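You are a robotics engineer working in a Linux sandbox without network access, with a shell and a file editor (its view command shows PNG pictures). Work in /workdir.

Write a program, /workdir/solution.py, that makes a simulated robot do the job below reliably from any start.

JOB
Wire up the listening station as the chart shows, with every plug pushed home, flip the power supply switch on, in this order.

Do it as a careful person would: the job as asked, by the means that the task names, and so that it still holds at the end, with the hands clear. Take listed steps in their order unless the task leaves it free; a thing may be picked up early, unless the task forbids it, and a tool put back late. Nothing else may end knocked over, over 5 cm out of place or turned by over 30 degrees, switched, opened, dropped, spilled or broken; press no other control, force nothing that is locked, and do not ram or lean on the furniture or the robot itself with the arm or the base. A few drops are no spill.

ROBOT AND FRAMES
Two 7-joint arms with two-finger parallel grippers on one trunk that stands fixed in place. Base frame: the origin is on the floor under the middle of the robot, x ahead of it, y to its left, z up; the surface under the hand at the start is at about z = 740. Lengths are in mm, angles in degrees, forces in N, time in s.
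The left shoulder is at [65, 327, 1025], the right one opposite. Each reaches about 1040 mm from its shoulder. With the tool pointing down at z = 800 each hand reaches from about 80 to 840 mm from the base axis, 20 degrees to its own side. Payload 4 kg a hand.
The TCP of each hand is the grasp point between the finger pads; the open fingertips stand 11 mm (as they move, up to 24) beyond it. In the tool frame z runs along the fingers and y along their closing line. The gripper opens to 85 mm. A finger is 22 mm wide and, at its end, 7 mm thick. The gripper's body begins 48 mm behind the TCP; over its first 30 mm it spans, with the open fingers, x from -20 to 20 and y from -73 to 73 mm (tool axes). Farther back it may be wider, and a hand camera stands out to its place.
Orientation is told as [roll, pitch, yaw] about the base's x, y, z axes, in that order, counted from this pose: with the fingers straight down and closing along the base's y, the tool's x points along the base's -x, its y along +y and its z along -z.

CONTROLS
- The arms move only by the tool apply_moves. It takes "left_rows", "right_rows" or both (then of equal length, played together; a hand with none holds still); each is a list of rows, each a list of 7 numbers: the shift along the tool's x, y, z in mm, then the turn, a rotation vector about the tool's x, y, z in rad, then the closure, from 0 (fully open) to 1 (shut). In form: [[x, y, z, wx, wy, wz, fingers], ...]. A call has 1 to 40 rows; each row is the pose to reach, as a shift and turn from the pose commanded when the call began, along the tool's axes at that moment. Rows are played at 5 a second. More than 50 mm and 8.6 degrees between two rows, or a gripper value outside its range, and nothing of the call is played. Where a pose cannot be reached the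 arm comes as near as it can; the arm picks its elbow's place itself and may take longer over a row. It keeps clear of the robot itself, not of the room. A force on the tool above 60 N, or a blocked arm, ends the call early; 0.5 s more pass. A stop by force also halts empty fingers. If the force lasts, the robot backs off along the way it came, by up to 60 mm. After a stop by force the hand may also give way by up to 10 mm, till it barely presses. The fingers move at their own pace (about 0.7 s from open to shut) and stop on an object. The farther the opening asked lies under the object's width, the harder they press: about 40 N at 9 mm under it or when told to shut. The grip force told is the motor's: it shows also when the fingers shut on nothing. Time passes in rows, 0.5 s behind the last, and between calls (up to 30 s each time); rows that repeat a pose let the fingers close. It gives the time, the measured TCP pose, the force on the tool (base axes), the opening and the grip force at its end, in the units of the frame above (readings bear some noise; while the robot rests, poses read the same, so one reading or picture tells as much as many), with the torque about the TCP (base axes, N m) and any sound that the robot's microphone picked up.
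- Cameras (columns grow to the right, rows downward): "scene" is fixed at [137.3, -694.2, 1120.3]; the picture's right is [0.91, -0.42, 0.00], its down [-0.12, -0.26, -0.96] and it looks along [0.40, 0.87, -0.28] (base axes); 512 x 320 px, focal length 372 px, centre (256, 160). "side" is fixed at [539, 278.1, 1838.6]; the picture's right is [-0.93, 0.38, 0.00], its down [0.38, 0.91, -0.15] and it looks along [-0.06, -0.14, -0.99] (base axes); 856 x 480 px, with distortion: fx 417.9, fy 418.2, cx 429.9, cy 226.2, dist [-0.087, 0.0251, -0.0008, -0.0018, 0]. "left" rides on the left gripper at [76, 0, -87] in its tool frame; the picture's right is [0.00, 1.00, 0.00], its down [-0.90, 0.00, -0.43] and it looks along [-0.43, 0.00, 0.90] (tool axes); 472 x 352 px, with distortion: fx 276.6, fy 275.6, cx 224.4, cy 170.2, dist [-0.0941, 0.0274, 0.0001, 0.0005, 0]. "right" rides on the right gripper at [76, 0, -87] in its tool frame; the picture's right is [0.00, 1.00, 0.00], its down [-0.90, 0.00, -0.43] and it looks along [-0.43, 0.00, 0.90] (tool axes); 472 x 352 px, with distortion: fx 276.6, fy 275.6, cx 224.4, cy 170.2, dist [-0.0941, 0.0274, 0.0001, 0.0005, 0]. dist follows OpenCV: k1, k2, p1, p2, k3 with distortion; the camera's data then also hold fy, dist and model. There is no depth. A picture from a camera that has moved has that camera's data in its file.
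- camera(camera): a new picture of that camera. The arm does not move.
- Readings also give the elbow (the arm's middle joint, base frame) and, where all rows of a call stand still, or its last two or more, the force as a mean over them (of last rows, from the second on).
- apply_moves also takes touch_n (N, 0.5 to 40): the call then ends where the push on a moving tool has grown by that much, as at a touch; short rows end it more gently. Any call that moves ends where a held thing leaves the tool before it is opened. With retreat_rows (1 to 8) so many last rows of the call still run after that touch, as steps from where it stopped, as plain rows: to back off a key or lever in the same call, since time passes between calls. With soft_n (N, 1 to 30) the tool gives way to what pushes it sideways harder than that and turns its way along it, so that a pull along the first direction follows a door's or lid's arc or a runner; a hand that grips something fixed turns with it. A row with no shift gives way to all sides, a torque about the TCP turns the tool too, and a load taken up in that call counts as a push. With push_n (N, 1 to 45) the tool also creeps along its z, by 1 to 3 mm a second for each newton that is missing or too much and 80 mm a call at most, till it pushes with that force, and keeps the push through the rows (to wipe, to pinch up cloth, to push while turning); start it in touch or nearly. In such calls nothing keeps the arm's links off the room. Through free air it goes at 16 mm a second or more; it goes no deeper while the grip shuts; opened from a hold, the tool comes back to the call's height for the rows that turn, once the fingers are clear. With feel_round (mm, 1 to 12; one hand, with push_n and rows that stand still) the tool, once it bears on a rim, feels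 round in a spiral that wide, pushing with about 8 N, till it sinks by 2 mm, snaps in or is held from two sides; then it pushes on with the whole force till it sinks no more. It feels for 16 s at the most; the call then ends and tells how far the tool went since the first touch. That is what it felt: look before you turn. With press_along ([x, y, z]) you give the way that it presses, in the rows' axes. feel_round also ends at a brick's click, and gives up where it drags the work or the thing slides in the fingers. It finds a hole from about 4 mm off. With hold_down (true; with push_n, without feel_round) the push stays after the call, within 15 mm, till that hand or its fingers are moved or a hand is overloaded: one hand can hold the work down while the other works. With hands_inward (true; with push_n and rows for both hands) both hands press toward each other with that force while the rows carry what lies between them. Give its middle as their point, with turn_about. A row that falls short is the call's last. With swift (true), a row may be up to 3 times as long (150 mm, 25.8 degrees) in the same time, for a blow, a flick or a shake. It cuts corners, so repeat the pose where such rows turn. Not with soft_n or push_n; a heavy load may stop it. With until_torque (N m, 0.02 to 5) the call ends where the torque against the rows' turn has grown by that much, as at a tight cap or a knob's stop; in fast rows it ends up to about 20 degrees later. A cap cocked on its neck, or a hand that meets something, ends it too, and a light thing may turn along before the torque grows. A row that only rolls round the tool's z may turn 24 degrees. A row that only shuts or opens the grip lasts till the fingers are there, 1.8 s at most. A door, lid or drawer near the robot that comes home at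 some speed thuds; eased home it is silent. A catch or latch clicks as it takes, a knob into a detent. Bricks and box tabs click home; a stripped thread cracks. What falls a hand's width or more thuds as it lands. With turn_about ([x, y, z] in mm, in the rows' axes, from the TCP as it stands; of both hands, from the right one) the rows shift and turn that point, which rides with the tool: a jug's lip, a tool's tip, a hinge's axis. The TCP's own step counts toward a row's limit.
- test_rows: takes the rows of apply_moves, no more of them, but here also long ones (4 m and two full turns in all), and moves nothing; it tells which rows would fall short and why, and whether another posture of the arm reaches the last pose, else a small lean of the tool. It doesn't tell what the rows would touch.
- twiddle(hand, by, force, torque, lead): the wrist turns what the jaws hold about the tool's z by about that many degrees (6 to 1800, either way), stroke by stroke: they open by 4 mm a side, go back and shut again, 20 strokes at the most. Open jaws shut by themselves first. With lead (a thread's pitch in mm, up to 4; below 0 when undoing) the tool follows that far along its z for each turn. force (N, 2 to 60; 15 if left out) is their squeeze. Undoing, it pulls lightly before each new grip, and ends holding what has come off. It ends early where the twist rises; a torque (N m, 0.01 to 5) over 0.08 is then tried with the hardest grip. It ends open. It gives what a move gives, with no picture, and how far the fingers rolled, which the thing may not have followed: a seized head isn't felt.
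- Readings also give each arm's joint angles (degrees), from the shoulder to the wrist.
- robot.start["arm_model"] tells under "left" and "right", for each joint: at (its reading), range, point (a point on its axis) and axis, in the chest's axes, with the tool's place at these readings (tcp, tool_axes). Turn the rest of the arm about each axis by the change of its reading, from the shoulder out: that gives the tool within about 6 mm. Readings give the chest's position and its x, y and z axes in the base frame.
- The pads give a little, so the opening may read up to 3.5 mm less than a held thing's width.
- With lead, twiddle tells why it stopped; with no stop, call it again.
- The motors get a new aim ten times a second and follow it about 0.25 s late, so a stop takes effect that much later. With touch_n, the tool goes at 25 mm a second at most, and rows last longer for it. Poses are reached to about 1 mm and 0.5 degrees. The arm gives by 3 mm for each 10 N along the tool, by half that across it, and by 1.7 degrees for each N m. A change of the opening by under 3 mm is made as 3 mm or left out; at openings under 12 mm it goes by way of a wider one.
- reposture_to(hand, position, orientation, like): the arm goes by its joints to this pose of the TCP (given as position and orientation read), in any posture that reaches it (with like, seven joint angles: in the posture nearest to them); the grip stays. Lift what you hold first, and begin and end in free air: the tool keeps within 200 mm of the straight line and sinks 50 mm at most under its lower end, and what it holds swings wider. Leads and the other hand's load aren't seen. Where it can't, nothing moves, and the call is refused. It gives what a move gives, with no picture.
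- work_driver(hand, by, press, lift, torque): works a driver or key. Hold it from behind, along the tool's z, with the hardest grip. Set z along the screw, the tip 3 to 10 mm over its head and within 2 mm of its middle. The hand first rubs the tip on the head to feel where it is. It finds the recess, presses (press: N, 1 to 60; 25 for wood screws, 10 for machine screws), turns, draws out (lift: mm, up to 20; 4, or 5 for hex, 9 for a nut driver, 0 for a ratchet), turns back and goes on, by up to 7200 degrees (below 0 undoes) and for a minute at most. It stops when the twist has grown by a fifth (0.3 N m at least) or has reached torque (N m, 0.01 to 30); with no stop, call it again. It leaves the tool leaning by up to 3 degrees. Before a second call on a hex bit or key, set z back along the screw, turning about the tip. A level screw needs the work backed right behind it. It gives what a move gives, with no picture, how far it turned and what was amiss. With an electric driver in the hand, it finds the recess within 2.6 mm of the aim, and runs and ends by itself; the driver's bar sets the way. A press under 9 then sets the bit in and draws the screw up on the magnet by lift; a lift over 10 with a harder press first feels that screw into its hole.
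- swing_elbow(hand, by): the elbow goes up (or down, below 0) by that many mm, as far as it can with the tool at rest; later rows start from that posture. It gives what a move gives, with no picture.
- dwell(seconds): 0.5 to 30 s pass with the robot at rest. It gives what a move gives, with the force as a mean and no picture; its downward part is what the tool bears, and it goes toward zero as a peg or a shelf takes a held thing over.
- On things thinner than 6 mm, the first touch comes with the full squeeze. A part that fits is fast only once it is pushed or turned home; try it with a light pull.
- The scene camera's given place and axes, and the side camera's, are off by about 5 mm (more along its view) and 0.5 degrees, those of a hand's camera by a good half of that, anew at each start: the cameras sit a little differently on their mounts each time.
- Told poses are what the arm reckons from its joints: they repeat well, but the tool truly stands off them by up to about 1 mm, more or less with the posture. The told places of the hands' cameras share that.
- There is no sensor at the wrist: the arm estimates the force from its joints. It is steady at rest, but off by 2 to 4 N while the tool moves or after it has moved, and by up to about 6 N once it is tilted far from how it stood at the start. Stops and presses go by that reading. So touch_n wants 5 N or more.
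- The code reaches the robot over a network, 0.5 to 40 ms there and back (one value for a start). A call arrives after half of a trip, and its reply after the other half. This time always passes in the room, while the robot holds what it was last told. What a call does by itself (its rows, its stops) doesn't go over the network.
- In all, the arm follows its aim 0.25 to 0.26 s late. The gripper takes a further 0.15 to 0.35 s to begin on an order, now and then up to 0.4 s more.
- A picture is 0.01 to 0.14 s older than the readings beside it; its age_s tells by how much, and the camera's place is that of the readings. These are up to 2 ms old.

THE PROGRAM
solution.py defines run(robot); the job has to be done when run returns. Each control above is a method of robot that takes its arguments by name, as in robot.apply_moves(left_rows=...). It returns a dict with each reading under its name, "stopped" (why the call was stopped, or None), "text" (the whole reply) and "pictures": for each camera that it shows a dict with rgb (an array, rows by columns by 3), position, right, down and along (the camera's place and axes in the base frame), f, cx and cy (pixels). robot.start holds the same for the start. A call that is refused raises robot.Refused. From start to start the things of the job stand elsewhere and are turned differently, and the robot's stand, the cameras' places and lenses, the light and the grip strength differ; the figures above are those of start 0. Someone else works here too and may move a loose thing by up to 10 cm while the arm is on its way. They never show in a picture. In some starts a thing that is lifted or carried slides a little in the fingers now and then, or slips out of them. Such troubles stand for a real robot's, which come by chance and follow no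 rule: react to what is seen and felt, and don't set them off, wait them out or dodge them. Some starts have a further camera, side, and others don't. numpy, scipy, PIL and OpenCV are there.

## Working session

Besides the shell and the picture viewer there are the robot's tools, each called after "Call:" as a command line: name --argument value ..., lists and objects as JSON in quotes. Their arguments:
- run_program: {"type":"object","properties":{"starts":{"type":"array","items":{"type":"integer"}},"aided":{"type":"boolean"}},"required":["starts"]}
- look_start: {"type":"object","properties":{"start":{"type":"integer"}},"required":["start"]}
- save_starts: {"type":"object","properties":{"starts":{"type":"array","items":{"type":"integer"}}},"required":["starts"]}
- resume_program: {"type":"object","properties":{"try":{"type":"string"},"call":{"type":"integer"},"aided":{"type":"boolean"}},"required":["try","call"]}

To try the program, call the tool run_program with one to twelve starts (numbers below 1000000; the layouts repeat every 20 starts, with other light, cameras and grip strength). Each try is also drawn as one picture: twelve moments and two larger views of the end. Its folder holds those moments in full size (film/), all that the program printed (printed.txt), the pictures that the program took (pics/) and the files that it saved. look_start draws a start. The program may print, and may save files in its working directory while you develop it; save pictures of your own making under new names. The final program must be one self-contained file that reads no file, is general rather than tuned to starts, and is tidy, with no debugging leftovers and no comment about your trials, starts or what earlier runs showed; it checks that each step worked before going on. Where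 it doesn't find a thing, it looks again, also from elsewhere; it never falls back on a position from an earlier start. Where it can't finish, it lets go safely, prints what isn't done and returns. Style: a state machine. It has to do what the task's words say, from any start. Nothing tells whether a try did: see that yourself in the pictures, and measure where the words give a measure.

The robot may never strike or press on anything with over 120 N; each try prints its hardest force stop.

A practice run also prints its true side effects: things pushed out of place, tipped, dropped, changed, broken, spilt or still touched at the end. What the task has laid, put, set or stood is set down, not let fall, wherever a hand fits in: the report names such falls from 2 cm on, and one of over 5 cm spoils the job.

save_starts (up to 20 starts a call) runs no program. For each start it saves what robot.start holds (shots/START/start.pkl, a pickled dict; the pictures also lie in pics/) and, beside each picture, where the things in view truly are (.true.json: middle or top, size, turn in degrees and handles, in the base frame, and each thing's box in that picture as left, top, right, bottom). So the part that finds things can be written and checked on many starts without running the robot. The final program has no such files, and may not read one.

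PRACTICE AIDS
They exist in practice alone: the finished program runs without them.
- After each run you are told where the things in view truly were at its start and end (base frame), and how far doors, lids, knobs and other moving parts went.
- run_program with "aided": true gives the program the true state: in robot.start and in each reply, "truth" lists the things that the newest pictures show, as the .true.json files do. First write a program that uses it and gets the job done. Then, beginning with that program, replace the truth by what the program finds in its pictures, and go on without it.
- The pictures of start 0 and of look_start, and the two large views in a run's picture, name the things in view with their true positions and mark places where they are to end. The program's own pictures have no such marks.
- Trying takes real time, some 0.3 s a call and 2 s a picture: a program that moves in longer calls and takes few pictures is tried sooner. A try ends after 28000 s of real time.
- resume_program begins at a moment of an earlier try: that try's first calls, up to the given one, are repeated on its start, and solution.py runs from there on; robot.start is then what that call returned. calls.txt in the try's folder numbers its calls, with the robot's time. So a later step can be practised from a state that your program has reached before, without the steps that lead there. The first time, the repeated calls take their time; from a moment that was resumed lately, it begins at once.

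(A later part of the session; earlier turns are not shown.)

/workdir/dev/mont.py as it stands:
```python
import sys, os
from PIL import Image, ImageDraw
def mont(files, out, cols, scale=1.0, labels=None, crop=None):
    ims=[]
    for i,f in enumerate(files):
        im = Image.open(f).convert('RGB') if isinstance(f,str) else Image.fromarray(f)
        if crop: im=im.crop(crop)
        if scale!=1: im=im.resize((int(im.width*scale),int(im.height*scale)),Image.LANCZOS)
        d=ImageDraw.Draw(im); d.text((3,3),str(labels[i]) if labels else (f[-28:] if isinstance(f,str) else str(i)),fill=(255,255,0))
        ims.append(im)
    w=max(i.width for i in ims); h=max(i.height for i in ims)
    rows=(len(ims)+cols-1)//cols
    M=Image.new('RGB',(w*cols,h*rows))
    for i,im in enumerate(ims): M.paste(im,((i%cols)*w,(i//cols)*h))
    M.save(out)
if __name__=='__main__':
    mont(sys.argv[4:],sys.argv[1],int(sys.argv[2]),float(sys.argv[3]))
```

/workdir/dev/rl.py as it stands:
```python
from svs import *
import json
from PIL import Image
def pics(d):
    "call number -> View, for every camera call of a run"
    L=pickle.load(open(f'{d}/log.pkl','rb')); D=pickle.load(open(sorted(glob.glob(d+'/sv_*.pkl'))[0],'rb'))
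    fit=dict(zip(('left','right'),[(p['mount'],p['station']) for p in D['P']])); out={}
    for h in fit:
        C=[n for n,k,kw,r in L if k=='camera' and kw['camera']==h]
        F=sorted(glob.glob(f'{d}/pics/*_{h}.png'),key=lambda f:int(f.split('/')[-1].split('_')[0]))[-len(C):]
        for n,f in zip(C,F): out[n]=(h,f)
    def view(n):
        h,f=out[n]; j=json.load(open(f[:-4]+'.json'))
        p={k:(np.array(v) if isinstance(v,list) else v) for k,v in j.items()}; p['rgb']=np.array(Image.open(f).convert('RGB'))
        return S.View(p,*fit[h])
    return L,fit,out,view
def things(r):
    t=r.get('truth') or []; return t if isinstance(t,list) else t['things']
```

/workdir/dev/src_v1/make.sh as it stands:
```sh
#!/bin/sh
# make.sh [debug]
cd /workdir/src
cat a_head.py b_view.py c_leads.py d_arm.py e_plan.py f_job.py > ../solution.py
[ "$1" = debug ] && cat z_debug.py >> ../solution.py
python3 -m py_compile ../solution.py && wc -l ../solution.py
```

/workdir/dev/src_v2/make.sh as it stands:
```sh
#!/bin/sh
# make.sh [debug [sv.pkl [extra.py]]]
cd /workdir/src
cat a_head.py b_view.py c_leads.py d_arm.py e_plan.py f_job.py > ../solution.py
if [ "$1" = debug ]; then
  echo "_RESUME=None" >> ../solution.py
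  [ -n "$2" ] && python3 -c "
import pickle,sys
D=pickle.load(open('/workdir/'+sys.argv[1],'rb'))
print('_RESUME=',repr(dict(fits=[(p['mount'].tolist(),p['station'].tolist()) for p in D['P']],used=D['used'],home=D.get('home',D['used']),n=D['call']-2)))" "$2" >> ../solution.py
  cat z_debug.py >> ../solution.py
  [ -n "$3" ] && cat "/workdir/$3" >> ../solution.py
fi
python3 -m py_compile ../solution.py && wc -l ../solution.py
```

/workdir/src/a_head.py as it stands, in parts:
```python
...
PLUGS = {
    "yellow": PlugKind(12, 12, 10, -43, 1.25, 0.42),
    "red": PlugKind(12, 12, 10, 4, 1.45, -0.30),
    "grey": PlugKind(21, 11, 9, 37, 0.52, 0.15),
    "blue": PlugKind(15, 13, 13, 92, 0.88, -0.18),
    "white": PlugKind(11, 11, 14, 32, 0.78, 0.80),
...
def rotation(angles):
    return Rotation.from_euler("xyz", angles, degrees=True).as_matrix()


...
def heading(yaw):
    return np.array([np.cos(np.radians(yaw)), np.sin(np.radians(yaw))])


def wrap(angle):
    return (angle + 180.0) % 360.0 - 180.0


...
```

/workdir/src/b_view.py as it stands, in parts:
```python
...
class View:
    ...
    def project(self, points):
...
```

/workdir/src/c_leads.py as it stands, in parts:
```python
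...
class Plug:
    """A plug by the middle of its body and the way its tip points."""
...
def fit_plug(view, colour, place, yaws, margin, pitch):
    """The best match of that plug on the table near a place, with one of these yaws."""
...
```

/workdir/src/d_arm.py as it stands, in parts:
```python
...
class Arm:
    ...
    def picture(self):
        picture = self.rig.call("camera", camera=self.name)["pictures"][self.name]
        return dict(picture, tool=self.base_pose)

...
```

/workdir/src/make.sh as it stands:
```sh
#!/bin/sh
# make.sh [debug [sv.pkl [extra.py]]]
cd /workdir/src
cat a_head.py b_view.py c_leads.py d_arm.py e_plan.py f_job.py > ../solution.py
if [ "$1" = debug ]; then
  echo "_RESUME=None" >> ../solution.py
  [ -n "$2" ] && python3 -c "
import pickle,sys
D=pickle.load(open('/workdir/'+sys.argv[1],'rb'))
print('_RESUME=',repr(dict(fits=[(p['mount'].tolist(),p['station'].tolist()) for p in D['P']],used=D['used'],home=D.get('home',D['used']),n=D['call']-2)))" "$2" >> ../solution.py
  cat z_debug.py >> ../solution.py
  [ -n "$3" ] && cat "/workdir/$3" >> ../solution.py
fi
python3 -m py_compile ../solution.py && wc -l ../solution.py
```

```bash
cd /workdir; cat src/f_job.py; cat src/z_debug.py
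```

```text
# -------------------------------------------------------------------------------- the job

SEARCH_POSES = [(430, 250, 1080, -12), (380, 330, 1120, -22), (470, 200, 1120, 0)]   # x, y, z, pitch
CALIBRATION_POSES = [(-70, 0, 130, 0, 0, 0), (-70, 0, 110, 25, -20, 0), (-70, 40, 95, 0, -25, -35),
                     (-55, 0, 70, 0, -25, 0), (-70, -40, 95, 0, -25, 35), (-70, 0, 110, -25, -20, 0)]
SURVEY_SHIFTS = [(0, 0, 0), (15, 40, 25), (20, -40, 25)]
CARRY_HEIGHT = 42.0
CABLE_SPOT = -190.0        # x at which a cable is set down, so that its plug lies in the open
ASIDE_SPOTS = [(-150, 0), (-260, 0), (-200, -70), (-200, 70), (-80, 0)]   # x, shift in y
STROKES = (2.0, 7.0, 11.0)   # from how much higher a plug is levelled, try by try
SNAG = 14.0                # N at which a hand that may have caught a second lead stops
PUSH_LIMIT = 50.0          # N
PUSH_GIVE = 0.47           # mm that the arm yields for each N when it pushes a plug
SIDE_GIVE = 0.3            # the same, across the push
MOST_HOPS = 90


class GiveUp(Exception):
    """The job can't be finished."""


@dataclass
class Task:
    """A lead on its way to its sockets, or to a slot aside."""
    colour: str
    slot: int = None
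    placed: set = field(default_factory=set, compare=False)   # its plugs that have got there

    @property
    def goals(self):
        return socket_ys(self.colour) if self.slot is None else slot_ys(self.slot)

    def pending(self, survey):
        """Which of its plugs still have to move."""
        if self.colour not in survey.cables:
            return []
        return [k for k, plug in enumerate(survey.plugs[self.colour])
                if not plug.socket and k not in self.placed
                and (self.slot is None or abs(plug.y - self.goals[k]) >= NEAR_ENOUGH)]

    def is_blocked(self, survey):
        return any(overlap(self.goals[::-1], survey.span(other)) > 10
                   for other in survey.cables if other != self.colour)


@dataclass
class Hop:
    """One plug's way from where it lies to a socket or to a free spot."""
    plug: Plug
    wish: np.ndarray           # where to set it down if it doesn't go into a socket
    socket: str = None
    allowed: object = None     # tells which spots will do
    places: int = None         # which plug of the task's lead it brings to its slot
    by_cable: bool = False     # the fingers take the cable, and the plug trails
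    arm: Arm = None
    grip: dict = field(default_factory=dict)
    start: np.ndarray = None   # the tool's pose at the grasp
    goal: Plug = None
    offset: float = 0.0        # how much higher than planned the fingers hold it

    @property
    def is_careful(self):
        """Whether the fingers stop short of the table, as other leads lie about the plug."""
        return "gap" in self.grip


class Job:
    """The state machine. Each state is a method that returns the next one."""

    def __init__(self, robot):
        self.rig = Rig(robot)
        self.arms = self.rig.arms
        self.used = set()      # sockets that a plug was pushed into
        self.home = set()      # sockets in which it snapped home
        self.shaken = set()    # sockets in which it was home when something popped
        self.tries = Counter()
        self.survey = self.task = self.hop = self.unfit_arm = self.press_point = None
        self.switched = False

    def count(self, what, most, complaint):
        self.tries[what] += 1
        if self.tries[what] > most:
            raise GiveUp(complaint)
        return self.tries[what] - 1

    # ---- getting ready

    def take_posture(self):
        self.count("posture", 3, "the arms don't get into their working posture")
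        if all(arm.take_posture() for arm in self.arms[::-1]):
            return self.locate_station
        self.rig.move({arm: [arm.parking_pose()] for arm in self.arms})
        return self.take_posture

    def locate_station(self):
        x, y, z, pitch = SEARCH_POSES[self.count("search", 3, "the station wasn't found")]
        for arm in self.arms:
            arm.station = np.zeros(4)
        self.rig.move({arm: [(x, y * arm.side, z, 0, pitch, 0)] for arm in self.arms}, settle=1)
        station, match = find_station([arm.picture() for arm in self.arms])
        if match < 0.65:
            return self.locate_station
        for arm in self.arms:
            arm.station = station
        return self.calibrate_cameras

    def calibrate_cameras(self):
        pictures = []
        for pose in CALIBRATION_POSES:
            self.rig.move({arm: [shifted(pose, y=-335 + 205 * arm.side)] for arm in self.arms},
                          settle=1)
            pictures.append([arm.picture() for arm in self.arms])
        fits = calibrate(list(zip(*pictures)), self.arms[0].station)
        if fits is None:
            self.withdraw()
            return self.locate_station
        for arm, fit in zip(self.arms, fits):
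            arm.mount, arm.station = fit
        return self.survey_table

    def withdraw(self, shift=(0, 0, 0)):
        """Both hands go up, open, to where they overlook the table."""
        for arm in self.arms:
            arm.opening_asked = FULL_OPENING
        paths = {arm: [shifted((-108, -330 + 275 * arm.side, 300, 0, 10, 0), *shift)]
                 for arm in self.arms}
        self.rig.move(paths, settle=1)
        for arm in self.arms:
            if arm.is_flipped:
                arm.move(arm.parking_pose())
                arm.take_posture()
                self.rig.move(paths, settle=1)

    # ---- deciding

    def survey_table(self):
        earlier = self.survey.crossings if self.survey else ()
        for shift in SURVEY_SHIFTS:
            self.withdraw(shift)
            self.survey = Survey([arm.look() for arm in self.arms], self.used, earlier)
            plugs = list(itertools.chain(*self.survey.plugs.values()))
            stuck = {plug.socket: plug for plug in plugs if plug.socket}
            if len(plugs) == 2 * len(CHART) and self.home <= set(stuck):
                break
        self.used = set(stuck)
        if self.rig.heard("pop") and self.home <= self.used:
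            self.shaken, self.home = self.shaken | self.home, set()
        self.home &= self.used
        self.shaken &= self.used
        if len(self.home) == 2 * len(CHART):
            return self.inspect_switch
        self.count("hops", MOST_HOPS, "the leads don't go where they should")
        for socket in sorted(self.used - self.home):
            self.hop = Hop(stuck[socket], stuck[socket].place - [70, 0], socket)
            return self.inspect_plug
        if not self.survey.cables:
            raise GiveUp("a plug wasn't found")
        return self.choose_task

    def choose_task(self):
        survey = self.survey
        if self.task and not self.task.pending(survey):
            self.task = None
        clasp = find_clasp(survey)
        if clasp and self.tries["clasps"] < 6:
            self.tries["clasps"] += 1
            plug, allowed = clasp
            self.task, self.hop = None, Hop(plug, plug.place.copy(), allowed=allowed)
            return self.inspect_plug
        if self.task is None or self.task.is_blocked(survey):
            leads = {colour: (tuple(round(plug.y) for plug in survey.plugs[colour]),
                              survey.span(colour),
                              2 if self.used & set(CHART[colour]) else self.tries["aside", colour])
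                     for colour in survey.cables}
            task = Task(*plan_moves(leads, {crossing[:2] for crossing in survey.crossings})[0])
            if task != self.task:
                self.task = task
                self.tries["aside", task.colour] += task.slot is not None
        return self.choose_hop if self.task.pending(survey) else self.choose_task

    def choose_hop(self):
        task = self.task
        plugs = self.survey.plugs[task.colour]
        ys = [plug.y for plug in plugs]
        pending = task.pending(self.survey)
        k, y = next_hop(ys, task.goals, pending)
        last, side = y == task.goals[k] or len(pending) == 1, 1 if k == 0 else -1
        if task.slot is not None and abs(y - ys[k]) < 15:
            task.placed.add(k)
            return self.choose_task
        self.hop = Hop(plugs[k], np.array([-70.0 if last else -100.0, y]),
                       allowed=lambda spots: side * (spots[:, 1] - ys[1 - k]) > 50)
        if last and task.slot is None:
            self.hop.socket = CHART[task.colour][k]
        elif last:
            self.hop.places = k
        return self.inspect_plug

    def choose_cable(self):
        """Draw a plug that the fingers can't get at into the open, by its cable."""
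        plug = self.hop.plug
        outward = 50 if plug is self.survey.plugs[plug.colour][0] else -50
        for piece in self.survey.cable_pieces(plug)[self.tries["grasp", plug.colour] // 2:]:
            self.hop = Hop(piece, np.array([CABLE_SPOT, piece.y + outward]), by_cable=True,
                           allowed=lambda spots: (spots[:, 0] < CABLE_SPOT + 60)
                           & (cdist(spots, [piece.place])[:, 0] > 45))
            if self.arrange(self.arms, False, False):
                return self.inspect_plug
        return self.survey_table

    def arrange(self, arms, crowded, test):
        """Choose the hand, its hold and the goal of the hop. Tells whether there is a way."""
        hop, plug = self.hop, self.hop.plug
        yaw = plug.yaw if abs(plug.yaw) < YAW_LIMIT + 20 else wrap(plug.yaw + 180)
        turn = np.clip(yaw, -YAW_LIMIT, YAW_LIMIT) - plug.yaw
        backwards = turn if abs(turn) > 90 else 0.0
        misses = self.tries["grasp", plug.colour]
        grips = [dict(tilt=tilt, gap=5.0, along=(-2, 7, -9)[misses // 2 % 3]) if crowded
                 else dict(tilt=tilt) for tilt in ((0, -15, 12) if crowded else (-15, -28, 0, 12))]
        holds = [(arm, grip) for grip in grips for arm in arms
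                 if arm.reaches(hold_pose(plug, turn=turn, **grip))]
        goals = []
        if hop.socket and not crowded and not backwards:
            goals.append(seated_plug(plug.colour, hop.socket))
        yaws = np.clip([-25, 0, 25], -YAW_LIMIT - backwards, YAW_LIMIT - backwards)
        goals += free_spots(self.survey, plug, hop.wish, yaws, hop.allowed)
        tests = 0
        for goal in goals if holds else []:
            options = []
            for arm, grip in holds:
                ends = [hold_pose(plug, turn=turn, **grip), hold_pose(goal, turn=backwards, **grip)]
                if arm.reaches(ends[1]):
                    strain = max(abs(arm.stretch(end) - 340) for end in ends)
                    options.append((strain + 300 * grips.index(grip), arm, grip, ends))
            for _, arm, grip, (start, end) in sorted(options, key=lambda option: option[0]):
                way = [shifted(start, z=CARRY_HEIGHT), start, *self.carry_path(start, end, goal), end]
                if not test or arm.can_follow(*way):
                    hop.arm, hop.goal, hop.grip = arm, goal, dict(grip, turn=backwards)
                    hop.start = start
                    return True
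                tests += 1
                if tests > 25:
                    return False
        return False

    @staticmethod
    def carry_path(start, end, goal):
        """Up, along the table clear of the devices, and down to just short of the goal."""
        height = min(start[2], end[2]) + CARRY_HEIGHT - (22 if goal.socket and start[2] > 45 else 0)
        path = [start.copy(), start.copy(), end.copy(), end.copy(), end.copy()]
        path[1][0], path[2][0] = min(start[0], -80), min(end[0] - 25, -80)
        if goal.socket:
            path[3][0] = path[4][0] = end[0] - PLUGS[goal.colour].tip - 12
        else:
            path[4][2] += 12
        for pose in path[:4]:
            pose[2] = height
        return path

    # ---- one hop

    def inspect_plug(self):
        hop, colour = self.hop, self.hop.plug.colour
        misses = self.count(("grasp", colour), 16, f"the {colour} plug can't be picked up")
        is_loose = not hop.plug.socket and not hop.by_cable
        fit_arms = [arm for arm in self.arms if arm is not self.unfit_arm]
        if not (self.arrange(fit_arms, False, False) or self.arrange(self.arms, True, False)):
            return self.choose_cable if is_loose else self.survey_table
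        if is_loose and (misses % 4 == 2 or (misses == 0 and self.survey.is_hemmed_in(hop.plug))):
            return self.choose_cable
        arm = hop.arm
        idle = self.arms[arm is self.arms[0]]
        arm.opening_asked = 24 if hop.by_cable else PLUGS[colour].width + 14
        self.rig.move({arm: [viewing_pose(arm, hop.plug.place, hop.start[5])],
                       idle: [idle.parking_pose()]}, settle=1)
        careful = False
        if is_loose:
            view = arm.look()
            plug = fit_plug(view, colour, hop.plug.place, hop.plug.yaw + np.arange(-12, 13, 2), 9, 0.5)
            if plug.score < (0.5 if misses == 0 else 0.35):
                return self.survey_table
            hop.plug.place, hop.plug.yaw = plug.place, plug.yaw
            covered = is_covered(view, plug)
            if covered and misses == 0:
                return self.choose_cable
            careful = covered or is_crowded(view, plug) or plug.score < 0.5 or misses > 2
        self.unfit_arm = None if self.arrange([arm], careful, True) else arm
        return self.survey_table if self.unfit_arm else self.grasp_plug

    def grasp_plug(self):
        hop, arm = self.hop, self.hop.arm
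        to_level = hop.goal.socket and not hop.plug.socket
        stroke = STROKES[self.tries["level", hop.goal.socket] % len(STROKES)] if to_level else 0
        start = shifted(hop.start, z=stroke)
        if not arm.move(shifted(start, z=60), shifted(start, z=20), step=35):
            return self.let_go
        rest = arm.force[2]
        if arm.move(start, touch_n=12) and arm.force[2] < rest + 5:
            arm.place(start, 1.2)
        if arm.pose[2] > start[2] + (12 if hop.is_careful else 2.5):
            return self.let_go
        return self.level_plug if to_level else self.squeeze_plug

    def level_plug(self):
        """Stroke down the plug's sides in a light grip. Tipped by its cable, it would jam."""
        hop, arm = self.hop, self.hop.arm
        self.tries["level", hop.goal.socket] += 1
        arm.grip(PLUGS[hop.plug.colour].width - 1.5)
        arm.nudge(z=hop.start[2] - 5 - arm.pose[2], step=2, settle=1, touch_n=20)
        return self.squeeze_plug if arm.pose[2] < hop.start[2] + 3 else self.let_go

    def squeeze_plug(self):
        hop, arm = self.hop, self.hop.arm
        opening = arm.grip(0)
        if not self.is_holding():
            self.used.discard(hop.plug.socket)
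            return self.let_go
        if not (hop.by_cable or self.holds_body() or (hop.is_careful and 7 < opening < 22)):
            return self.let_go
        hop.offset = arm.pose[2] - hop.start[2]
        return self.insert_plug if hop.plug.socket else self.carry_plug

    def goal_pose(self):
        return shifted(hold_pose(self.hop.goal, **self.hop.grip), z=self.hop.offset)

    def is_holding(self):
        return self.hop.arm.reading("opening") > 0.9

    def holds_body(self):
        return abs(self.hop.arm.reading("opening") - PLUGS[self.hop.plug.colour].width) < 2.5

    def carry_plug(self):
        hop, arm = self.hop, self.hop.arm
        path = self.carry_path(arm.pose, self.goal_pose(), hop.goal)
        wary = dict(touch_n=SNAG) if hop.by_cable or hop.is_careful else {}
        arrived = arm.move(*path, step=25, settle=1, **wary)
        if not self.is_holding():
            return self.let_go
        self.tries["grasp", hop.plug.colour] = 0
        if not arrived or (hop.goal.socket and not self.holds_body()):
            return self.set_aside
        return self.insert_plug if hop.goal.socket else self.set_down

    def set_down(self):
        hop, arm = self.hop, self.hop.arm
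        arm.move(self.goal_pose(), touch_n=10)
        if hop.places is not None and self.is_holding():
            self.task.placed.add(hop.places)
        return self.let_go

    def set_aside(self):
        """Lay the held plug down nearby, on another spot each time, to be picked up afresh."""
        hop, arm = self.hop, self.hop.arm
        here = arm.pose
        x, y = ASIDE_SPOTS[self.tries["set aside", hop.plug.colour] % len(ASIDE_SPOTS)]
        self.tries["set aside", hop.plug.colour] += 1
        wish = np.array([x, here[1] + y])
        yaw = here[5] - hop.grip["turn"]
        for hop.goal in free_spots(self.survey, hop.plug, wish, [yaw], hop.allowed):
            if arm.reaches(self.goal_pose()):
                break
        end = self.goal_pose()
        arm.move([*end[:2], here[2] + 15, *end[3:]], shifted(end, z=12), touch_n=SNAG)
        hop.places = None
        return self.set_down

    def insert_plug(self):
        hop, arm, socket = self.hop, self.hop.arm, self.hop.goal.socket
        kind, seat = PLUGS[hop.plug.colour], self.goal_pose()
        attempt = self.count(("insert", socket), 7, f"the plug doesn't go into {socket}")
        self.used.add(socket)
        if hop.plug.socket and (self.push(seat) or socket in self.shaken):
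            return self.mark_home
        aims = [(0, 0)] + ([(0, 2), (0, -2), (2, 0), (-2, 0)] if attempt % 2 else [])
        for y, z in aims:
            front = shifted(seat, -kind.tip - 12, y, z)
            if arm.pose[0] > front[0] + 3:
                arm.nudge(x=front[0] - arm.pose[0], step=6)
            if not self.is_holding():
                return self.let_go
            arm.place(front)
            if (y, z) == (0, 0):
                seen = find_socket(arm.look(), socket, 4)
                seat[1] += 0 if seen is None else 0.6 * (seen[1] - SOCKETS[socket][0])
            arm.place(shifted(seat, -kind.tip - 6, y, z))
            if self.push(shifted(seat, 0, y, z)):
                return self.mark_home
            if arm.pose[0] > seat[0]:   # the plug has slid back in the fingers
                break
        arm.nudge(x=seat[0] - kind.tip - 20 - arm.pose[0], step=6)
        return self.set_aside if self.is_holding() else self.let_go

    def push(self, seat):
        """Push on, harder step by step, till the plug has snapped, and then one step more.

        The arm bends aside under load, so each step also gives way to the force across.
        """
        arm = self.hop.arm
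        rest, aim = arm.force, arm.pose[:3]
        step, snapped = np.array([max(seat[0] - 3 - aim[0], 4), 0, 0]), False
        self.rig.heard("snap")
        while step[0] > 1 and arm.pose[0] < seat[0] + 5:
            if not arm.nudge(*step, step=4, settle=1):
                return snapped or self.rig.heard("snap")
            aim += step
            if snapped:
                break
            snapped = self.rig.heard("snap")
            load = arm.force - rest
            forward = min(5, (PUSH_LIMIT + load[0]) * PUSH_GIVE, seat[0] + 30 - aim[0])
            step = np.append(forward, np.clip(SIDE_GIVE * load[1:], -2, 2))
        arm.nudge(*(arm.pose[:3] - aim), step=10)
        return snapped or self.rig.heard("snap")

    def mark_home(self):
        self.home.add(self.hop.goal.socket)
        self.shaken.discard(self.hop.goal.socket)
        self.tries["grasp", self.hop.plug.colour] = 0
        return self.let_go

    def let_go(self):
        arm = self.hop.arm
        width = PLUGS[self.hop.plug.colour].width
        arm.grip(arm.opening_asked if arm.opening_asked > width
                 else max(width, arm.reading("opening")) + 10)
        if arm.pose[2] < SOCKET_HEIGHT + 10:   # a plug on the table may have wedged as it swung
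            arm.nudge(z=12)
            arm.grip(55)
        back = -20 * heading(arm.pose[5])
        arm.move(shifted(arm.pose, z=25), shifted(arm.pose, *back, 100))
        return self.survey_table

    # ---- the switch

    def inspect_switch(self):
        """Seen at a slant from the front, the rocker looks a fifth shorter once it is on."""
        attempt = self.count("switch", 7, "the switch doesn't go on")
        arm, idle = self.arms
        arm.opening_asked = 0
        self.rig.move({arm: [shifted((-20, 0, 61, 0, -25, 0), *SWITCH)], idle: [idle.parking_pose()]},
                      settle=1)
        xs, ys = np.arange(-30, 30, 0.25), np.arange(-20, 20, 0.25)
        red, green, blue = np.moveaxis(arm.look().sample(SWITCH + grid(xs, ys, 3)), -1, 0)
        rocker = red > 1.5 * np.maximum(green, blue)
        xs, ys = xs[rocker.sum(1) > 40], ys[rocker.sum(0) > 60]
        if len(xs) < 90 or len(ys) < 50:
            self.withdraw()
            return self.calibrate_cameras
        if self.press_point is not None and len(xs) * 0.25 < 36:
            self.switched = True
            self.withdraw()
            return None
        self.press_point = SWITCH + [xs.mean() + (7.5, 9.5, 6)[attempt % 3], ys.mean(), 0]
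        return self.press_switch

    def press_switch(self):
        """Press the rocker's far end with the edge of the shut fingers till it bottoms."""
        arm = self.arms[0]
        pose = shifted((0, 0, 10, 0, -15, 0), *self.press_point)
        pose = shifted(pose, *(tool_axes(pose) @ [-11, 0, -FINGERTIP]))
        arm.move(shifted(pose, z=20), pose, step=15)
        arm.place(pose)
        rest, touched = arm.force[2], -np.inf
        for _ in range(20):
            if not arm.nudge(z=-2, settle=1):
                break
            load = arm.force[2] - rest
            if load > 3:
                touched = max(touched, arm.pose[2])
            if load > (12 if arm.pose[2] < touched - 2.5 else PUSH_LIMIT - 6):
                break
        arm.nudge(z=45)
        return self.inspect_switch

    # ---- the end

    def abandon(self):
        """Put down what a hand still holds and take both hands away."""
        if self.hop and self.hop.arm and self.hop.arm.opening_asked == 0 and self.is_holding():
            self.set_aside()
            self.set_down()
            self.let_go()
        if self.survey:
            self.withdraw()

    def report(self):
        missing = [f"{colour} plug in {socket}" for colour, sockets in CHART.items()
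                   for socket in sockets if socket not in self.home]
        missing += [] if self.switched else ["power supply switched on"]
        print("Not done: " + ", ".join(missing) if missing else "Wired up and switched on.")


def run(robot):
    job = Job(robot)
    state = job.take_posture
    try:
        while state:
            state = state()
    except (GiveUp, robot.Refused) as reason:
        print(f"Stopping: {reason}")
        job.abandon()
    job.report()


# ======================= development wrapper (not part of the final program) =======================
import pickle as _pk, time as _time, traceback as _tb
_LINES=[]
def _say(*a): _LINES.append(' '.join(str(x) for x in a))
def _things(r):
    t=r.get('truth') or []
    return t if isinstance(t,list) else t['things']
class _Proxy:
    def __init__(s,r): s._r=r; s.start=r.start; s.Refused=r.Refused; s.n=0; s.truth=[]; s.log=[]; s.job=None
    def __getattr__(s,k):
        f=getattr(s._r,k)
        def g(**kw):
            s.n+=1; r=f(**kw)
            if k=='camera': s.truth=_things(r)
            s.log.append((s.n,k,kw,{a:b for a,b in r.items() if a!='pictures'}))
            odd=[a for a in r if 'reach' in a or 'short' in a]
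            if k=='apply_moves' and (odd or (r['stopped'] and 'touch_n' not in kw) or ('heard' in r and r['heard'] not in('snap',))): _say('      ! call',s.n,r['stopped'],odd,r.get('heard'))
            if k=='reposture_to' and s.n>2: _say('      ! reposture',s.n,kw['hand'],r['stopped'])
            if k=='test_rows' and 'fall short' in r['text']: s.short=s.__dict__.get('short',0)+1; s.short%26==1 and _say('      ! test',r['text'][:130])
            return r
        return g
def _true_plugs(px,arm,col):
    out=[]
    for t in px.truth:
        if t['name']==col+' plug':
            c=(np.array(t['centre'],float)-arm.station[:3])@rotation([0,0,arm.station[3]]); yaw=wrap(t['yaw']+90)
            out.append((np.append(c[:2]+heading(yaw)*(5-PLUGS[col].tip/2),c[2]),yaw,t['tilt']))
    return out
def _f(a,n=0): return np.round(np.asarray(a,float),n).tolist() if n else np.round(np.asarray(a,float)).astype(int).tolist()
def _make(robot):
    px=_Proxy(robot); job=Job(px); state=job.take_posture
    if _RESUME:
        for a,(m,st) in zip(job.arms,_RESUME['fits']): a.mount=np.array(m); a.station=np.array(st)
        job.used=set(_RESUME['used']); job.home=set(_RESUME['home']); px.n=_RESUME['n']; state=job.survey_table
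    return px,job,state
def run(robot):
    px,job,state=_make(robot)
    import os
    push0=job.push
    def push(seat):
        n=len(px.log); a=job.hop.arm; p0=a.pose; col=job.hop.plug.colour
        T=_true_plugs(px,a,col); msg=''
        if T:
            c,yaw,tilt=min(T,key=lambda t:np.linalg.norm(t[0]-p0[:3])); msg='yz %s yaw %d tilt %d'%(_f([c[1]-SOCKETS[job.hop.goal.socket][0],c[2]-30],1),yaw,tilt)
        ok=push0(seat)
        L=[(round(float(a.from_base([*r[a.name+'_position'],0,0,0])[0]-seat[0]),1),*_f(r[a.name+'_wrist_force']),*(['S'] if 'heard' in r else [])) for _,k,kw,r in px.log[n:]]
        _say('      push',ok,'dy',round(seat[1]-job.goal_pose()[1],1),msg,[l for l in L if len(l)>4]+L[-2:] if ok and len(L)<7 else L); return ok
    job.push=push
    try:
        while state:
            name=state.__name__; n0=px.n; t0=_time.process_time(); state=state(); cpu=_time.process_time()-t0; h=job.hop; nx=state and state.__name__
            tag='%4.0fs #%d'%(job.rig.reply['time'],px.n)
            if name=='calibrate_cameras': _say(tag,[_f(np.r_[a.mount,a.station],2) for a in job.arms])
            elif name=='survey_table':
                sv=job.survey
                _pk.dump(dict(P=[dict(v.picture,mount=a.mount,station=a.station) for v,a in zip(sv.views,job.arms)],used=set(job.used),home=set(job.home),call=px.n,truth=px.truth,crossings=sv.crossings),open('sv_%03d.pkl'%px.n,'wb'))
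                low=[(p.colour,_f(p.place),round(p.score,2)) for pl in sv.plugs.values() for p in pl if not p.socket and p.score<.55]
                miss=[c for c,pl in sv.plugs.items() if len(pl)<2]
                note=' '.join(str(x) for x in ([o[0]+'>'+u[0] for o,u,_ in sv.crossings] or '',low or '',('MISSING',miss) if miss else '',('NOT HOME',job.used-job.home) if job.home!=job.used else '') if x)
                last='sv%d h%d %s'%(px.n,len(job.home),note)
                if nx=='inspect_switch': _say(tag,last)
            elif name=='inspect_plug':
                _say(tag.split()[0],last,'|',job.task and job.task.slot,h.plug.colour+'~'*h.by_cable,_f([*h.plug.place,h.plug.yaw]),'->',h.goal and (h.goal.socket or _f([*h.goal.place,h.goal.yaw])),h.arm and h.arm.name[0],{k:v for k,v in h.grip.items() if (k,v) not in (('tilt',-15),('turn',0))} or '',nx if nx!='grasp_plug' else '',*['t%d'%min(T,key=lambda t:np.linalg.norm(t[0][:2]-h.plug.place))[2] for T in [_true_plugs(px,job.arms[0],h.plug.colour)] if T and nx=='grasp_plug' and h.goal.socket])
            elif name=='level_plug' and nx!='let_go': _say('      flat',round(h.arm.pose[2]-h.start[2],1),_f(h.arm.force),h.arm.reading('opening'))
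            elif name in('grasp_plug','level_plug','squeeze_plug') and (nx=='let_go' or (name=='squeeze_plug' and (abs(h.offset)>2.3 or abs(h.arm.reading('opening')-PLUGS[h.plug.colour].width)>.6))): _say(tag,'   grasp ->',name,nx,'opening',h.arm.reading('opening'),'dz',round(h.arm.pose[2]-h.start[2],1),'F',_f(h.arm.force))
            elif name=='carry_plug' and (nx not in('insert_plug','set_down') or np.abs(h.arm.force).max()>5 or abs(h.arm.reading('opening')-PLUGS[h.plug.colour].width)>.6): _say(tag,'   carry ->',nx,'opening',h.arm.reading('opening'),'F',_f(h.arm.force))
            elif name in('choose_cable','set_aside','inspect_switch','press_switch','locate_station'): _say(tag,name,'->',nx)
    except (GiveUp, robot.Refused) as reason:
        _say('Stopping:',reason); job.abandon()
    except Exception: _say(_tb.format_exc())
    finally:
        _pk.dump(px.log,open('log.pkl','wb')); open('dbg.txt','w').write('\n'.join(_LINES)+'\n')
        odd=[l.strip()[:150] for l in _LINES if any(w in l for w in('push False','grasp ->','carry ->','Stopping','Traceback','set_aside','choose_cable','MISSING','NOT HOME',' survey_table','! '))and 'click' not in l]
        print('hops',job.tries['hops'],'clasps',job.tries['clasps'],'switch',job.tries['switch'],'odd',len(odd)); print('\n'.join(odd[:6]))
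    job.report()
```

```bash
cd /workdir; ls runs | tail -20; cat dev/t22.py dev/svs.py dev/t19.py; cat runs/025_start12002/dbg.txt | cut -c1-220 | head -90
```

```text
019_start8008
019_start9006
020_start1013
021_start4001
022_start1013
023_start6004
024_start6004
025_start11013
025_start12002
025_start13001
025_start14004
025_start15017
025_start16018
025_start17007
025_start18000
025_start19003
025_start20005
026_start12002
027_start12002
028_start12002
from rl import *
import re
def covered(view,plug):
    pts=S.at_height(plug.point(*np.meshgrid(np.arange(-26,15),np.arange(-2,3))),9)
    T={c:view.sample(pts,view.tints[c]) for c in S.PLUGS}
    own=T.pop(plug.colour)
    return {c:int(((t>0.5)&(t>2*own)).sum()) for c,t in T.items()}
ims=[];lab=[];N=0
for d in sys.argv[1:]:
    try: L,fit,out,view=pics(d)
    except Exception as e: continue
    for i,(n,k,kw,r) in enumerate(L[:-1]):
        if k=='camera' and L[i+1][1]=='test_rows':
            h=kw['camera']; v=view(n); st=fit[h][1]
            tool=np.array([x for x in L[:i] if x[1]=='apply_moves'][-1][3][h+'_position'])
            op=[x for x in L[:i] if x[1]=='apply_moves'][-1][3][h+'_opening']
            best=None
            for t in things(r):
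                if t['name'].endswith('plug') and t['centre'][2]<760:
                    col=t['name'].split()[0]; c=(np.array(t['centre'],float)-st[:3])@S.rotation([0,0,st[3]]); yaw=S.wrap(t['yaw']+90)
                    p=S.Plug(col,c[:2]+S.heading(yaw)*(5-S.PLUGS[col].tip/2),yaw)
                    dist=np.linalg.norm(v.project([*p.place,7])-[224,230])
                    if best is None or dist<best[0]: best=(dist,p)
            p=best[1]; c=covered(v,p); N+=1
            if max(c.values())>2:
                u,w=v.project([*p.place,7]).astype(int); im=np.pad(v.picture['rgb'],((60,60),(60,60),(0,0)))[w:w+120,u:u+120]
                ims.append(cv2.resize(im,None,fx=1.5,fy=1.5)); lab.append(f"{d[12:]} {n} {p.colour[0]} "+' '.join(k[0]+str(x) for k,x in c.items() if x))
print(N,len(ims)); mont(ims[:48],'dev/m.png',8,1,labels=lab)
import sys,glob,pickle; sys.path[:0]=['/workdir','/workdir/dev']
import numpy as np, solution as S, cv2
from mont import mont
COL=dict(yellow=(255,160,0),red=(255,0,255),grey=(0,0,0),blue=(0,255,255),white=(120,120,255))
def load(f):
    D=pickle.load(open(f,'rb')); V=[S.View(p,p['mount'],p['station']) for p in D['P']]
    return V,D
def ortho(V,res=1.5,seam=None):
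    G=S.grid(np.arange(40,-310,-res),np.arange(280,-900,-res),3)
    seam=(V[0].position[1]+V[1].position[1])/2
    return np.ascontiguousarray(np.where(G[...,1:2]>seam,V[0].sample(G),V[1].sample(G)).clip(0,255).astype(np.uint8))
def draw(sv,res=1.5,marks=True):
    im=ortho(sv.views,res)
    px=lambda p:(int((280-p[1])/res),int((40-p[0])/res))
    if marks:
      for c,cab in sv.cables.items():
        for p in cab[::4]: cv2.circle(im,px(p),0,COL[c],1)
      for c,pl in sv.plugs.items():
        for p in pl: cv2.arrowedLine(im,px(p.point(16)),px(p.point(45)),COL[c],1)
      for o,u,p in sv.crossings: cv2.circle(im,px(p),6,COL[o],1)
    return im
if __name__=='__main__':
    d=sys.argv[1]; F=sorted(glob.glob(d+'/sv_*.pkl'))
    if len(sys.argv)>2: F=[f for f in F if any(int(f.split('_')[-1][:-4])==int(a) for a in sys.argv[2:])]
    ims=[]
    for f in F:
        V,D=load(f); ims.append(draw(S.Survey(V,D['used'])))
    mont(ims,'dev/m.png',2,1,labels=[f.split('_')[-1][:-4] for f in F])
from svs import *
import old_solution as O
from multiprocessing import Pool
def one(f):
    D=pickle.load(open(f,'rb')); P=D['P']
    b=O.Survey([O.View(p,p['mount'],p['station']) for p in P],D['used'])
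    from scipy.spatial.distance import cdist
    import itertools
    if not any(cdist(b.cables[x],b.cables[y]).min()<12 for x,y in itertools.combinations(b.cables,2)) and '42/sv_217' not in f: return None
    a=S.Survey([S.View(p,p['mount'],p['station']) for p in P],D['used'])
    ca,cb=[sorted(x[0][0]+x[1][0] for x in s.crossings) for s in (a,b)]
    geo=[(x[0]+y[0],int(S.cuts(a.cables[x][:-1],a.cables[x][1:],a.cables[y]).sum())) for x,y in itertools.combinations(a.cables,2)]
    geo=[g for g in geo if g[1]]
    hem=[p.colour for pl in a.plugs.values() for p in pl if not p.socket and a.is_hemmed_in(p)]
    return f[5:],ca,cb,geo,hem,bool(S.find_clasp(a))
if __name__=='__main__':
    F=sorted(sum((glob.glob(g+'/sv_*.pkl') for g in sys.argv[1:]),[])); F=[f for f in F if int(f[-7:-4])<260]
    with Pool() as p: R=[r for r in p.map(one,F,4) if r]
    print(len(R))
    for r in R:
        if set(r[1])!=set(r[2]) or r[5]: print(*r)
  27s #5 locate_station -> calibrate_cameras
  40s #23 [[-1.85, 1.12, -0.75, 0.05, -0.18, 0.01, 629.68, 236.35, 739.09, 0.23], [-0.62, 0.73, -2.94, 0.04, -0.47, 0.11, 627.62, 235.03, 739.73, 0.23]]
48s sv26 h0  | 190 grey [-38, 98, 0] -> [-68, 218, 0] l  
68s sv41 h0  | 190 grey [-39, 30, -9] -> [-68, 154, 0] l  
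88s sv56 h0  | None yellow [-57, -106, -18] -> supply out A l  
      push True dy -0.4 yz [-0.4, 0.9] yaw 0 tilt 90 [(-0.8, -22, 2, 5, 'S'), (-0.1, -31, 2, 7), (-0.1, -1, 1, 3)]
116s sv80 h1  | None yellow [-78, -170, -24] -> screen power l  
      push True dy -0.2 yz [-0.7, 1.9] yaw 0 tilt 90 [(-1.0, -14, 1, 5, 'S'), (-0.7, -23, 2, 7), (-0.6, -1, 0, 2)]
139s sv99 h2  | -50 red [-113, -491, -18] -> [-60, -254, 0] r  
161s sv114 h2 ['r>w'] | -50 red [-133, -551, -66] -> [-60, -320, -25] r  
181s sv129 h2 ['r>w'] | -50 red [-63, -256, 28] -> [-68, -22, 0] l  
201s sv144 h2 ['r>w', 'r>w'] | -50 red [-62, -317, -34] -> [-68, -86, 0] l  
217s sv159 h2  | -230 white [-147, -260, 12] -> [-68, -194, 0] l  choose_cable
 217s #159 choose_cable -> inspect_plug
221s sv159 h2  | -230 white~ [-209, -264, -13] -> [-60, -190, 0] l  
 226s #164    grasp -> carry_plug opening 2.5 dz 0.2 F [0, 1, 3]
 236s #165    carry -> set_down opening 2.5 F [1, 0, 2]
244s sv173 h2 [('white', [-19, -169], 0.54)] | -230 white [-19, -169, -120] -> None None  choose_cable
 244s #173 choose_cable -> inspect_plug
248s sv173 h2 [('white', [-19, -169], 0.54)] | -230 white~ [-49, -191, -2] -> [-180, -125, 0] l  
 253s #178    grasp -> carry_plug opening 2.2 dz 0.4 F [0, 1, 1]
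 264s #179    carry -> set_down opening 2.2 F [2, 1, 1]
276s sv187 h2 ['w>r'] | -230 white [-141, -97, 51] -> [-68, -194, 0] l {'tilt': 0, 'gap': 5.0, 'along': -2} 
301s sv202 h2 ['w>r', 'w>r'] | None blue [-96, -616, 38] -> [-100, -371, 0] r  
322s sv217 h2 ['w>r', 'w>r'] | None blue [-56, -661, -48] -> receiver net r  
      push True dy -0.5 yz [-0.5, 0.3] yaw 0 tilt 90 [(-1.9, -12, 0, 0, 'S'), (-0.6, -20, -1, 6), (-0.7, -7, -1, 2)]
349s sv238 h3 ['w>r', 'w>r'] | None blue [-96, -372, 32] -> computer net r  
      push True dy 0.1 yz [0.1, 0.3] yaw 0 tilt 91 [(-6.9, -7, 0, 1), (-4.4, -11, -2, 1), (-4.5, -20, -4, 4), (-3.8, -27, -4, 5), (0.0, -28, -2, 4), (1.9, -34, -4, 3, 'S'), (2.2, -37, -3, 4), (2.2, -2, 1, 0)]
379s sv264 h4 ['w>r', 'w>r'] | None white [-117, -271, -8] -> [-100, -466, 0] r  
400s sv279 h4  | None white [-72, -204, 60] -> [-100, -400, 0] r  
420s sv294 h4  | None white [-99, -464, -28] -> speaker in r  
      push True dy -0.1 yz [-0.3, 0.3] yaw 0 tilt 89 [(-1.4, -17, 1, 4, 'S'), (-1.2, -24, 1, 5), (-1.2, 0, 1, 0)]
449s sv318 h5  | None white [-94, -415, 75] -> computer sound r  
      push False dy -0.3 yz [0.4, 3.3] yaw 1 tilt 79 [(-11.1, -15, -3, 4), (-11.4, -22, -3, 5), (-11.7, -33, -3, 6), (-11.6, -38, -3, 5), (3.9, -24, -1, 5), (4.2, -33, -1, 5), (4.4, -40, -2, 4), (4.7, -40, -2, 2), (4.3, 
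 476s #340 set_aside -> set_down
488s sv348 h5  | None white [-97, -440, 45] -> computer sound r  
      ! call 365 stopped in row 3 (right hand): the arm was blocked; the commanded pose is now the measured one [] None
      push False dy -0.4 yz [-0.6, 3.3] yaw 1 tilt 74 [(-10.7, -17, -1, 5), (-11.0, -23, -3, 4), (-11.4, -32, -2, 5), (-11.5, -35, -2, 5), (-11.5, -36, -3, 5), (-11.1, -37, -4, 4), (-8.6, -1, 0, -2)]
      push False dy -0.4 yz [-0.6, 3.3] yaw 1 tilt 74 [(-8.4, -13, -1, 4), (-8.9, -21, -2, 5), (-9.1, -32, -3, 6), (-7.3, -38, -4, 6), (4.1, -24, 0, 7), (4.2, -33, -1, 6), (4.5, -38, -2, 7), (4.6, -37, -1, 5), (4.6, -1, 
 532s #380 set_aside -> set_down
544s sv388 h5  | None white [-232, -436, 22] -> computer sound r  
 548s #394    grasp -> let_go opening 15.1 dz -0.4 F [0, 1, 0]
560s sv401 h5  | None white [-232, -437, 24] -> computer sound r  
 564s #407    grasp -> let_go opening 14.8 dz -0.1 F [-1, 2, 1]
571s sv414 h5  | None white [-236, -433, 15] -> computer sound r  choose_cable
 571s #414 choose_cable -> inspect_plug
577s sv414 h5  | None white~ [-258, -549, 118] -> [-148, -611, -25] r  
 582s #420    grasp -> carry_plug opening 2.5 dz 0.4 F [-1, 1, 1]
 590s #421    carry -> set_down opening 2.5 F [-1, 1, 1]
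603s sv429 h5  | None white [-171, -526, 159] -> [-68, -436, 68] r {'tilt': 0, 'gap': 5.0, 'along': -2, 'turn': np.float64(-180.0)} 
631s sv444 h5  | None white [-73, -431, 117] -> computer sound r  
      ! call 464 stopped in row 3 (right hand): the arm was blocked; the commanded pose is now the measured one [] None
      push False dy 0.0 yz [-0.5, 0.3] yaw -179 tilt 99 [(-12.3, -23, -1, 5), (-11.6, -30, -2, 3), (-11.3, -30, -2, 2), (-10.5, -29, 0, 1), (-9.7, -28, -2, 0), (-8.7, -30, -4, 2), (-7.8, -1, 1, -1)]
 664s #466 set_aside -> set_down
677s sv474 h5  | None white [-203, -493, 82] -> computer sound r  
      push True dy -0.3 yz [-2.1, 0.3] yaw 49 tilt 91 [(-5.6, -8, 0, 0), (-5.1, -19, -2, 4), (-4.4, -25, -3, 4), (-4.3, -31, -3, 5), (-4.3, -32, -4, 8), (3.7, -30, -1, 2, 'S'), (4.1, -32, -3, 4), (4.0, -2, 2, -1)]
707s sv499 h6  | None red [-67, -89, 12] -> computer power l  
      push True dy -0.8 yz [-0.4, 1.9] yaw 0 tilt 88 [(-2.4, -15, 1, 3, 'S'), (-1.3, -20, 4, 4), (-1.2, -3, 2, 2)]
729s sv518 h7  | None red [-74, -25, 41] -> supply out B l  
      push True dy -0.3 yz [-0.0, 1.9] yaw 0 tilt 90 [(0.2, -19, 0, 5, 'S'), (0.7, -28, 2, 6), (0.7, 1, 0, 2)]
753s sv539 h8  | None grey [-67, 154, 10] -> [-76, -82, 0] l  
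772s sv554 h8  | None grey [-68, 212, 51] -> [-124, -8, 0] l  
791s sv569 h8  | None grey [-76, -80, -27] -> computer video l  
      push True dy -0.4 yz [0.8, 0.9] yaw 0 tilt 87 [(-0.9, -18, 1, 3, 'S'), (-0.7, -25, 2, 4), (-0.6, -1, 0, 1)]
819s sv591 h9  | None grey [-116, -23, 69] -> [-68, -186, 0] l {'tilt': 0, 'gap': 5.0, 'along': -2} 
846s sv606 h9  | None grey [-70, -185, 0] -> screen video l  
      push True dy -0.3 yz [-0.7, 0.9] yaw 0 tilt 88 [(-1.3, -21, 2, 2, 'S'), (-1.1, -28, 3, 4), (-1.1, 0, 0, 1)]
 865s #626 sv626 h10 
 867s #628 inspect_switch -> press_switch
      ! call 637 None [] click
 880s #641 press_switch -> inspect_switch
 883s #644 inspect_switch -> None
```

```bash
cd /workdir; src/make.sh; cat dev/rl.py; cat > dev/t24.py <<'E'
# close-ups: score of the fit round the true yaw against that round the flipped yaw
from rl import *
from multiprocessing import Pool
def one(d):
    try: L,fit,out,view=pics(d)
    except Exception as e: return []
    R=[]
    for i,(n,k,kw,r) in enumerate(L[:-1]):
        if k=='camera' and L[i+1][1]=='test_rows':
            h=kw['camera']; v=view(n); st=fit[h][1]
            best=None
            for t in things(r):
                if t['name'].endswith('plug') and t['centre'][2]<765:
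                    col=t['name'].split()[0]; c=(np.array(t['centre'],float)-st[:3])@S.rotation([0,0,st[3]]); yaw=S.wrap(t['yaw']+90)
                    p=S.Plug(col,c[:2]+S.heading(yaw)*(5-S.PLUGS[col].tip/2),yaw)
                    dist=np.linalg.norm(v.project([*p.place,7])-[224,230])
                    if best is None or dist<best[0]: best=(dist,p,t['tilt'])
            if best is None: continue
            p=best[1]
            a=S.fit_plug(v,p.colour,p.place,p.yaw+np.arange(-6,7,3),9,0.5)
            b=S.fit_plug(v,p.colour,p.place,p.yaw+180+np.arange(-6,7,3),12,0.5)
            R.append((d[5:],n,p.colour,round(a.score,2),round(b.score,2),round(best[2]),round(best[0]),round(float(np.linalg.norm(a.place-p.place)),1)))
    return R
if __name__=='__main__':
    with Pool() as P: R=sum(P.map(one,sys.argv[1:]),[])
    print(len(R))
    for c in S.PLUGS:
        d=np.array([r[3]-r[4] for r in R if r[2]==c]); print(c,len(d),np.percentile(d,[0,2,10,50,90]).round(2))
    for r in R:
        if r[3]-r[4]<0.04: print(r)
E
cd /workdir; time python3 dev/t24.py runs/025_* runs/019_* 2>&1 | tail -50
```

```text
1435 ../solution.py
from svs import *
import json
from PIL import Image
def pics(d):
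    "call number -> View, for every camera call of a run"
    L=pickle.load(open(f'{d}/log.pkl','rb')); D=pickle.load(open(sorted(glob.glob(d+'/sv_*.pkl'))[0],'rb'))
    fit=dict(zip(('left','right'),[(p['mount'],p['station']) for p in D['P']])); out={}
    for h in fit:
        C=[n for n,k,kw,r in L if k=='camera' and kw['camera']==h]
        F=sorted(glob.glob(f'{d}/pics/*_{h}.png'),key=lambda f:int(f.split('/')[-1].split('_')[0]))[-len(C):]
        for n,f in zip(C,F): out[n]=(h,f)
    def view(n):
        h,f=out[n]; j=json.load(open(f[:-4]+'.json'))
        p={k:(np.array(v) if isinstance(v,list) else v) for k,v in j.items()}; p['rgb']=np.array(Image.open(f).convert('RGB'))
        return S.View(p,*fit[h])
    return L,fit,out,view
def things(r):
    t=r.get('truth') or []; return t if isinstance(t,list) else t['things']
551
yellow 86 [0.09 0.11 0.13 0.2  0.22]
red 95 [-0.02  0.01  0.13  0.19  0.21]
grey 128 [0.   0.08 0.13 0.18 0.19]
blue 144 [-0.02  0.01  0.12  0.16  0.17]
white 98 [-0.15  0.    0.12  0.17  0.18]
('025_start11013', 157, 'blue', 0.27, 0.24, 90, 44, 9.1)
('025_start12002', 431, 'white', 0.72, 0.87, 90, 124, 9.0)
('025_start12002', 446, 'white', 0.7, 0.85, 90, 118, 6.6)
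('025_start12002', 476, 'white', 0.22, 0.19, 90, 119, 7.4)
('025_start14004', 203, 'red', 0.05, 0.04, 90, 97, 11.4)
('025_start15017', 117, 'blue', 0.02, 0.04, 90, 90, 5.0)
('025_start19003', 176, 'blue', 0.0, 0.02, 90, 115, 12.7)
('025_start20005', 358, 'blue', 0.01, 0.03, 90, 100, 9.2)
('019_start5010', 235, 'grey', 0.27, 0.24, 90, 95, 9.0)
('019_start5010', 370, 'white', 0.03, 0.02, 90, 88, 12.7)
('019_start6004', 207, 'red', 0.01, 0.03, 89, 93, 12.7)
('019_start7014', 133, 'red', 0.01, 0.01, 90, 118, 10.1)
('019_start8008', 221, 'grey', 0.24, 0.24, 90, 63, 9.2)
('019_start9006', 292, 'blue', 0.05, 0.03, 90, 74, 12.4)
real	0m34.476s
user	1m1.053s
sys	0m0.408s
```

```bash
cd /workdir; cat > dev/t25.py <<'E'
from rl import *
d=sys.argv[1]; L,fit,out,view=pics(d)
ns=[int(a) for a in sys.argv[2:]]
mont([view(n).picture['rgb'] for n in ns],'dev/m.png',3,1,labels=[str(n) for n in ns])
E
python3 dev/t25.py runs/025_start12002 431 446 476; python3 dev/svs.py runs/025_start12002 173 429 444 ; cp dev/m.png dev/m1.png; python3 dev/t25.py runs/025_start12002 431 446 476
```

```text
(no output)
```

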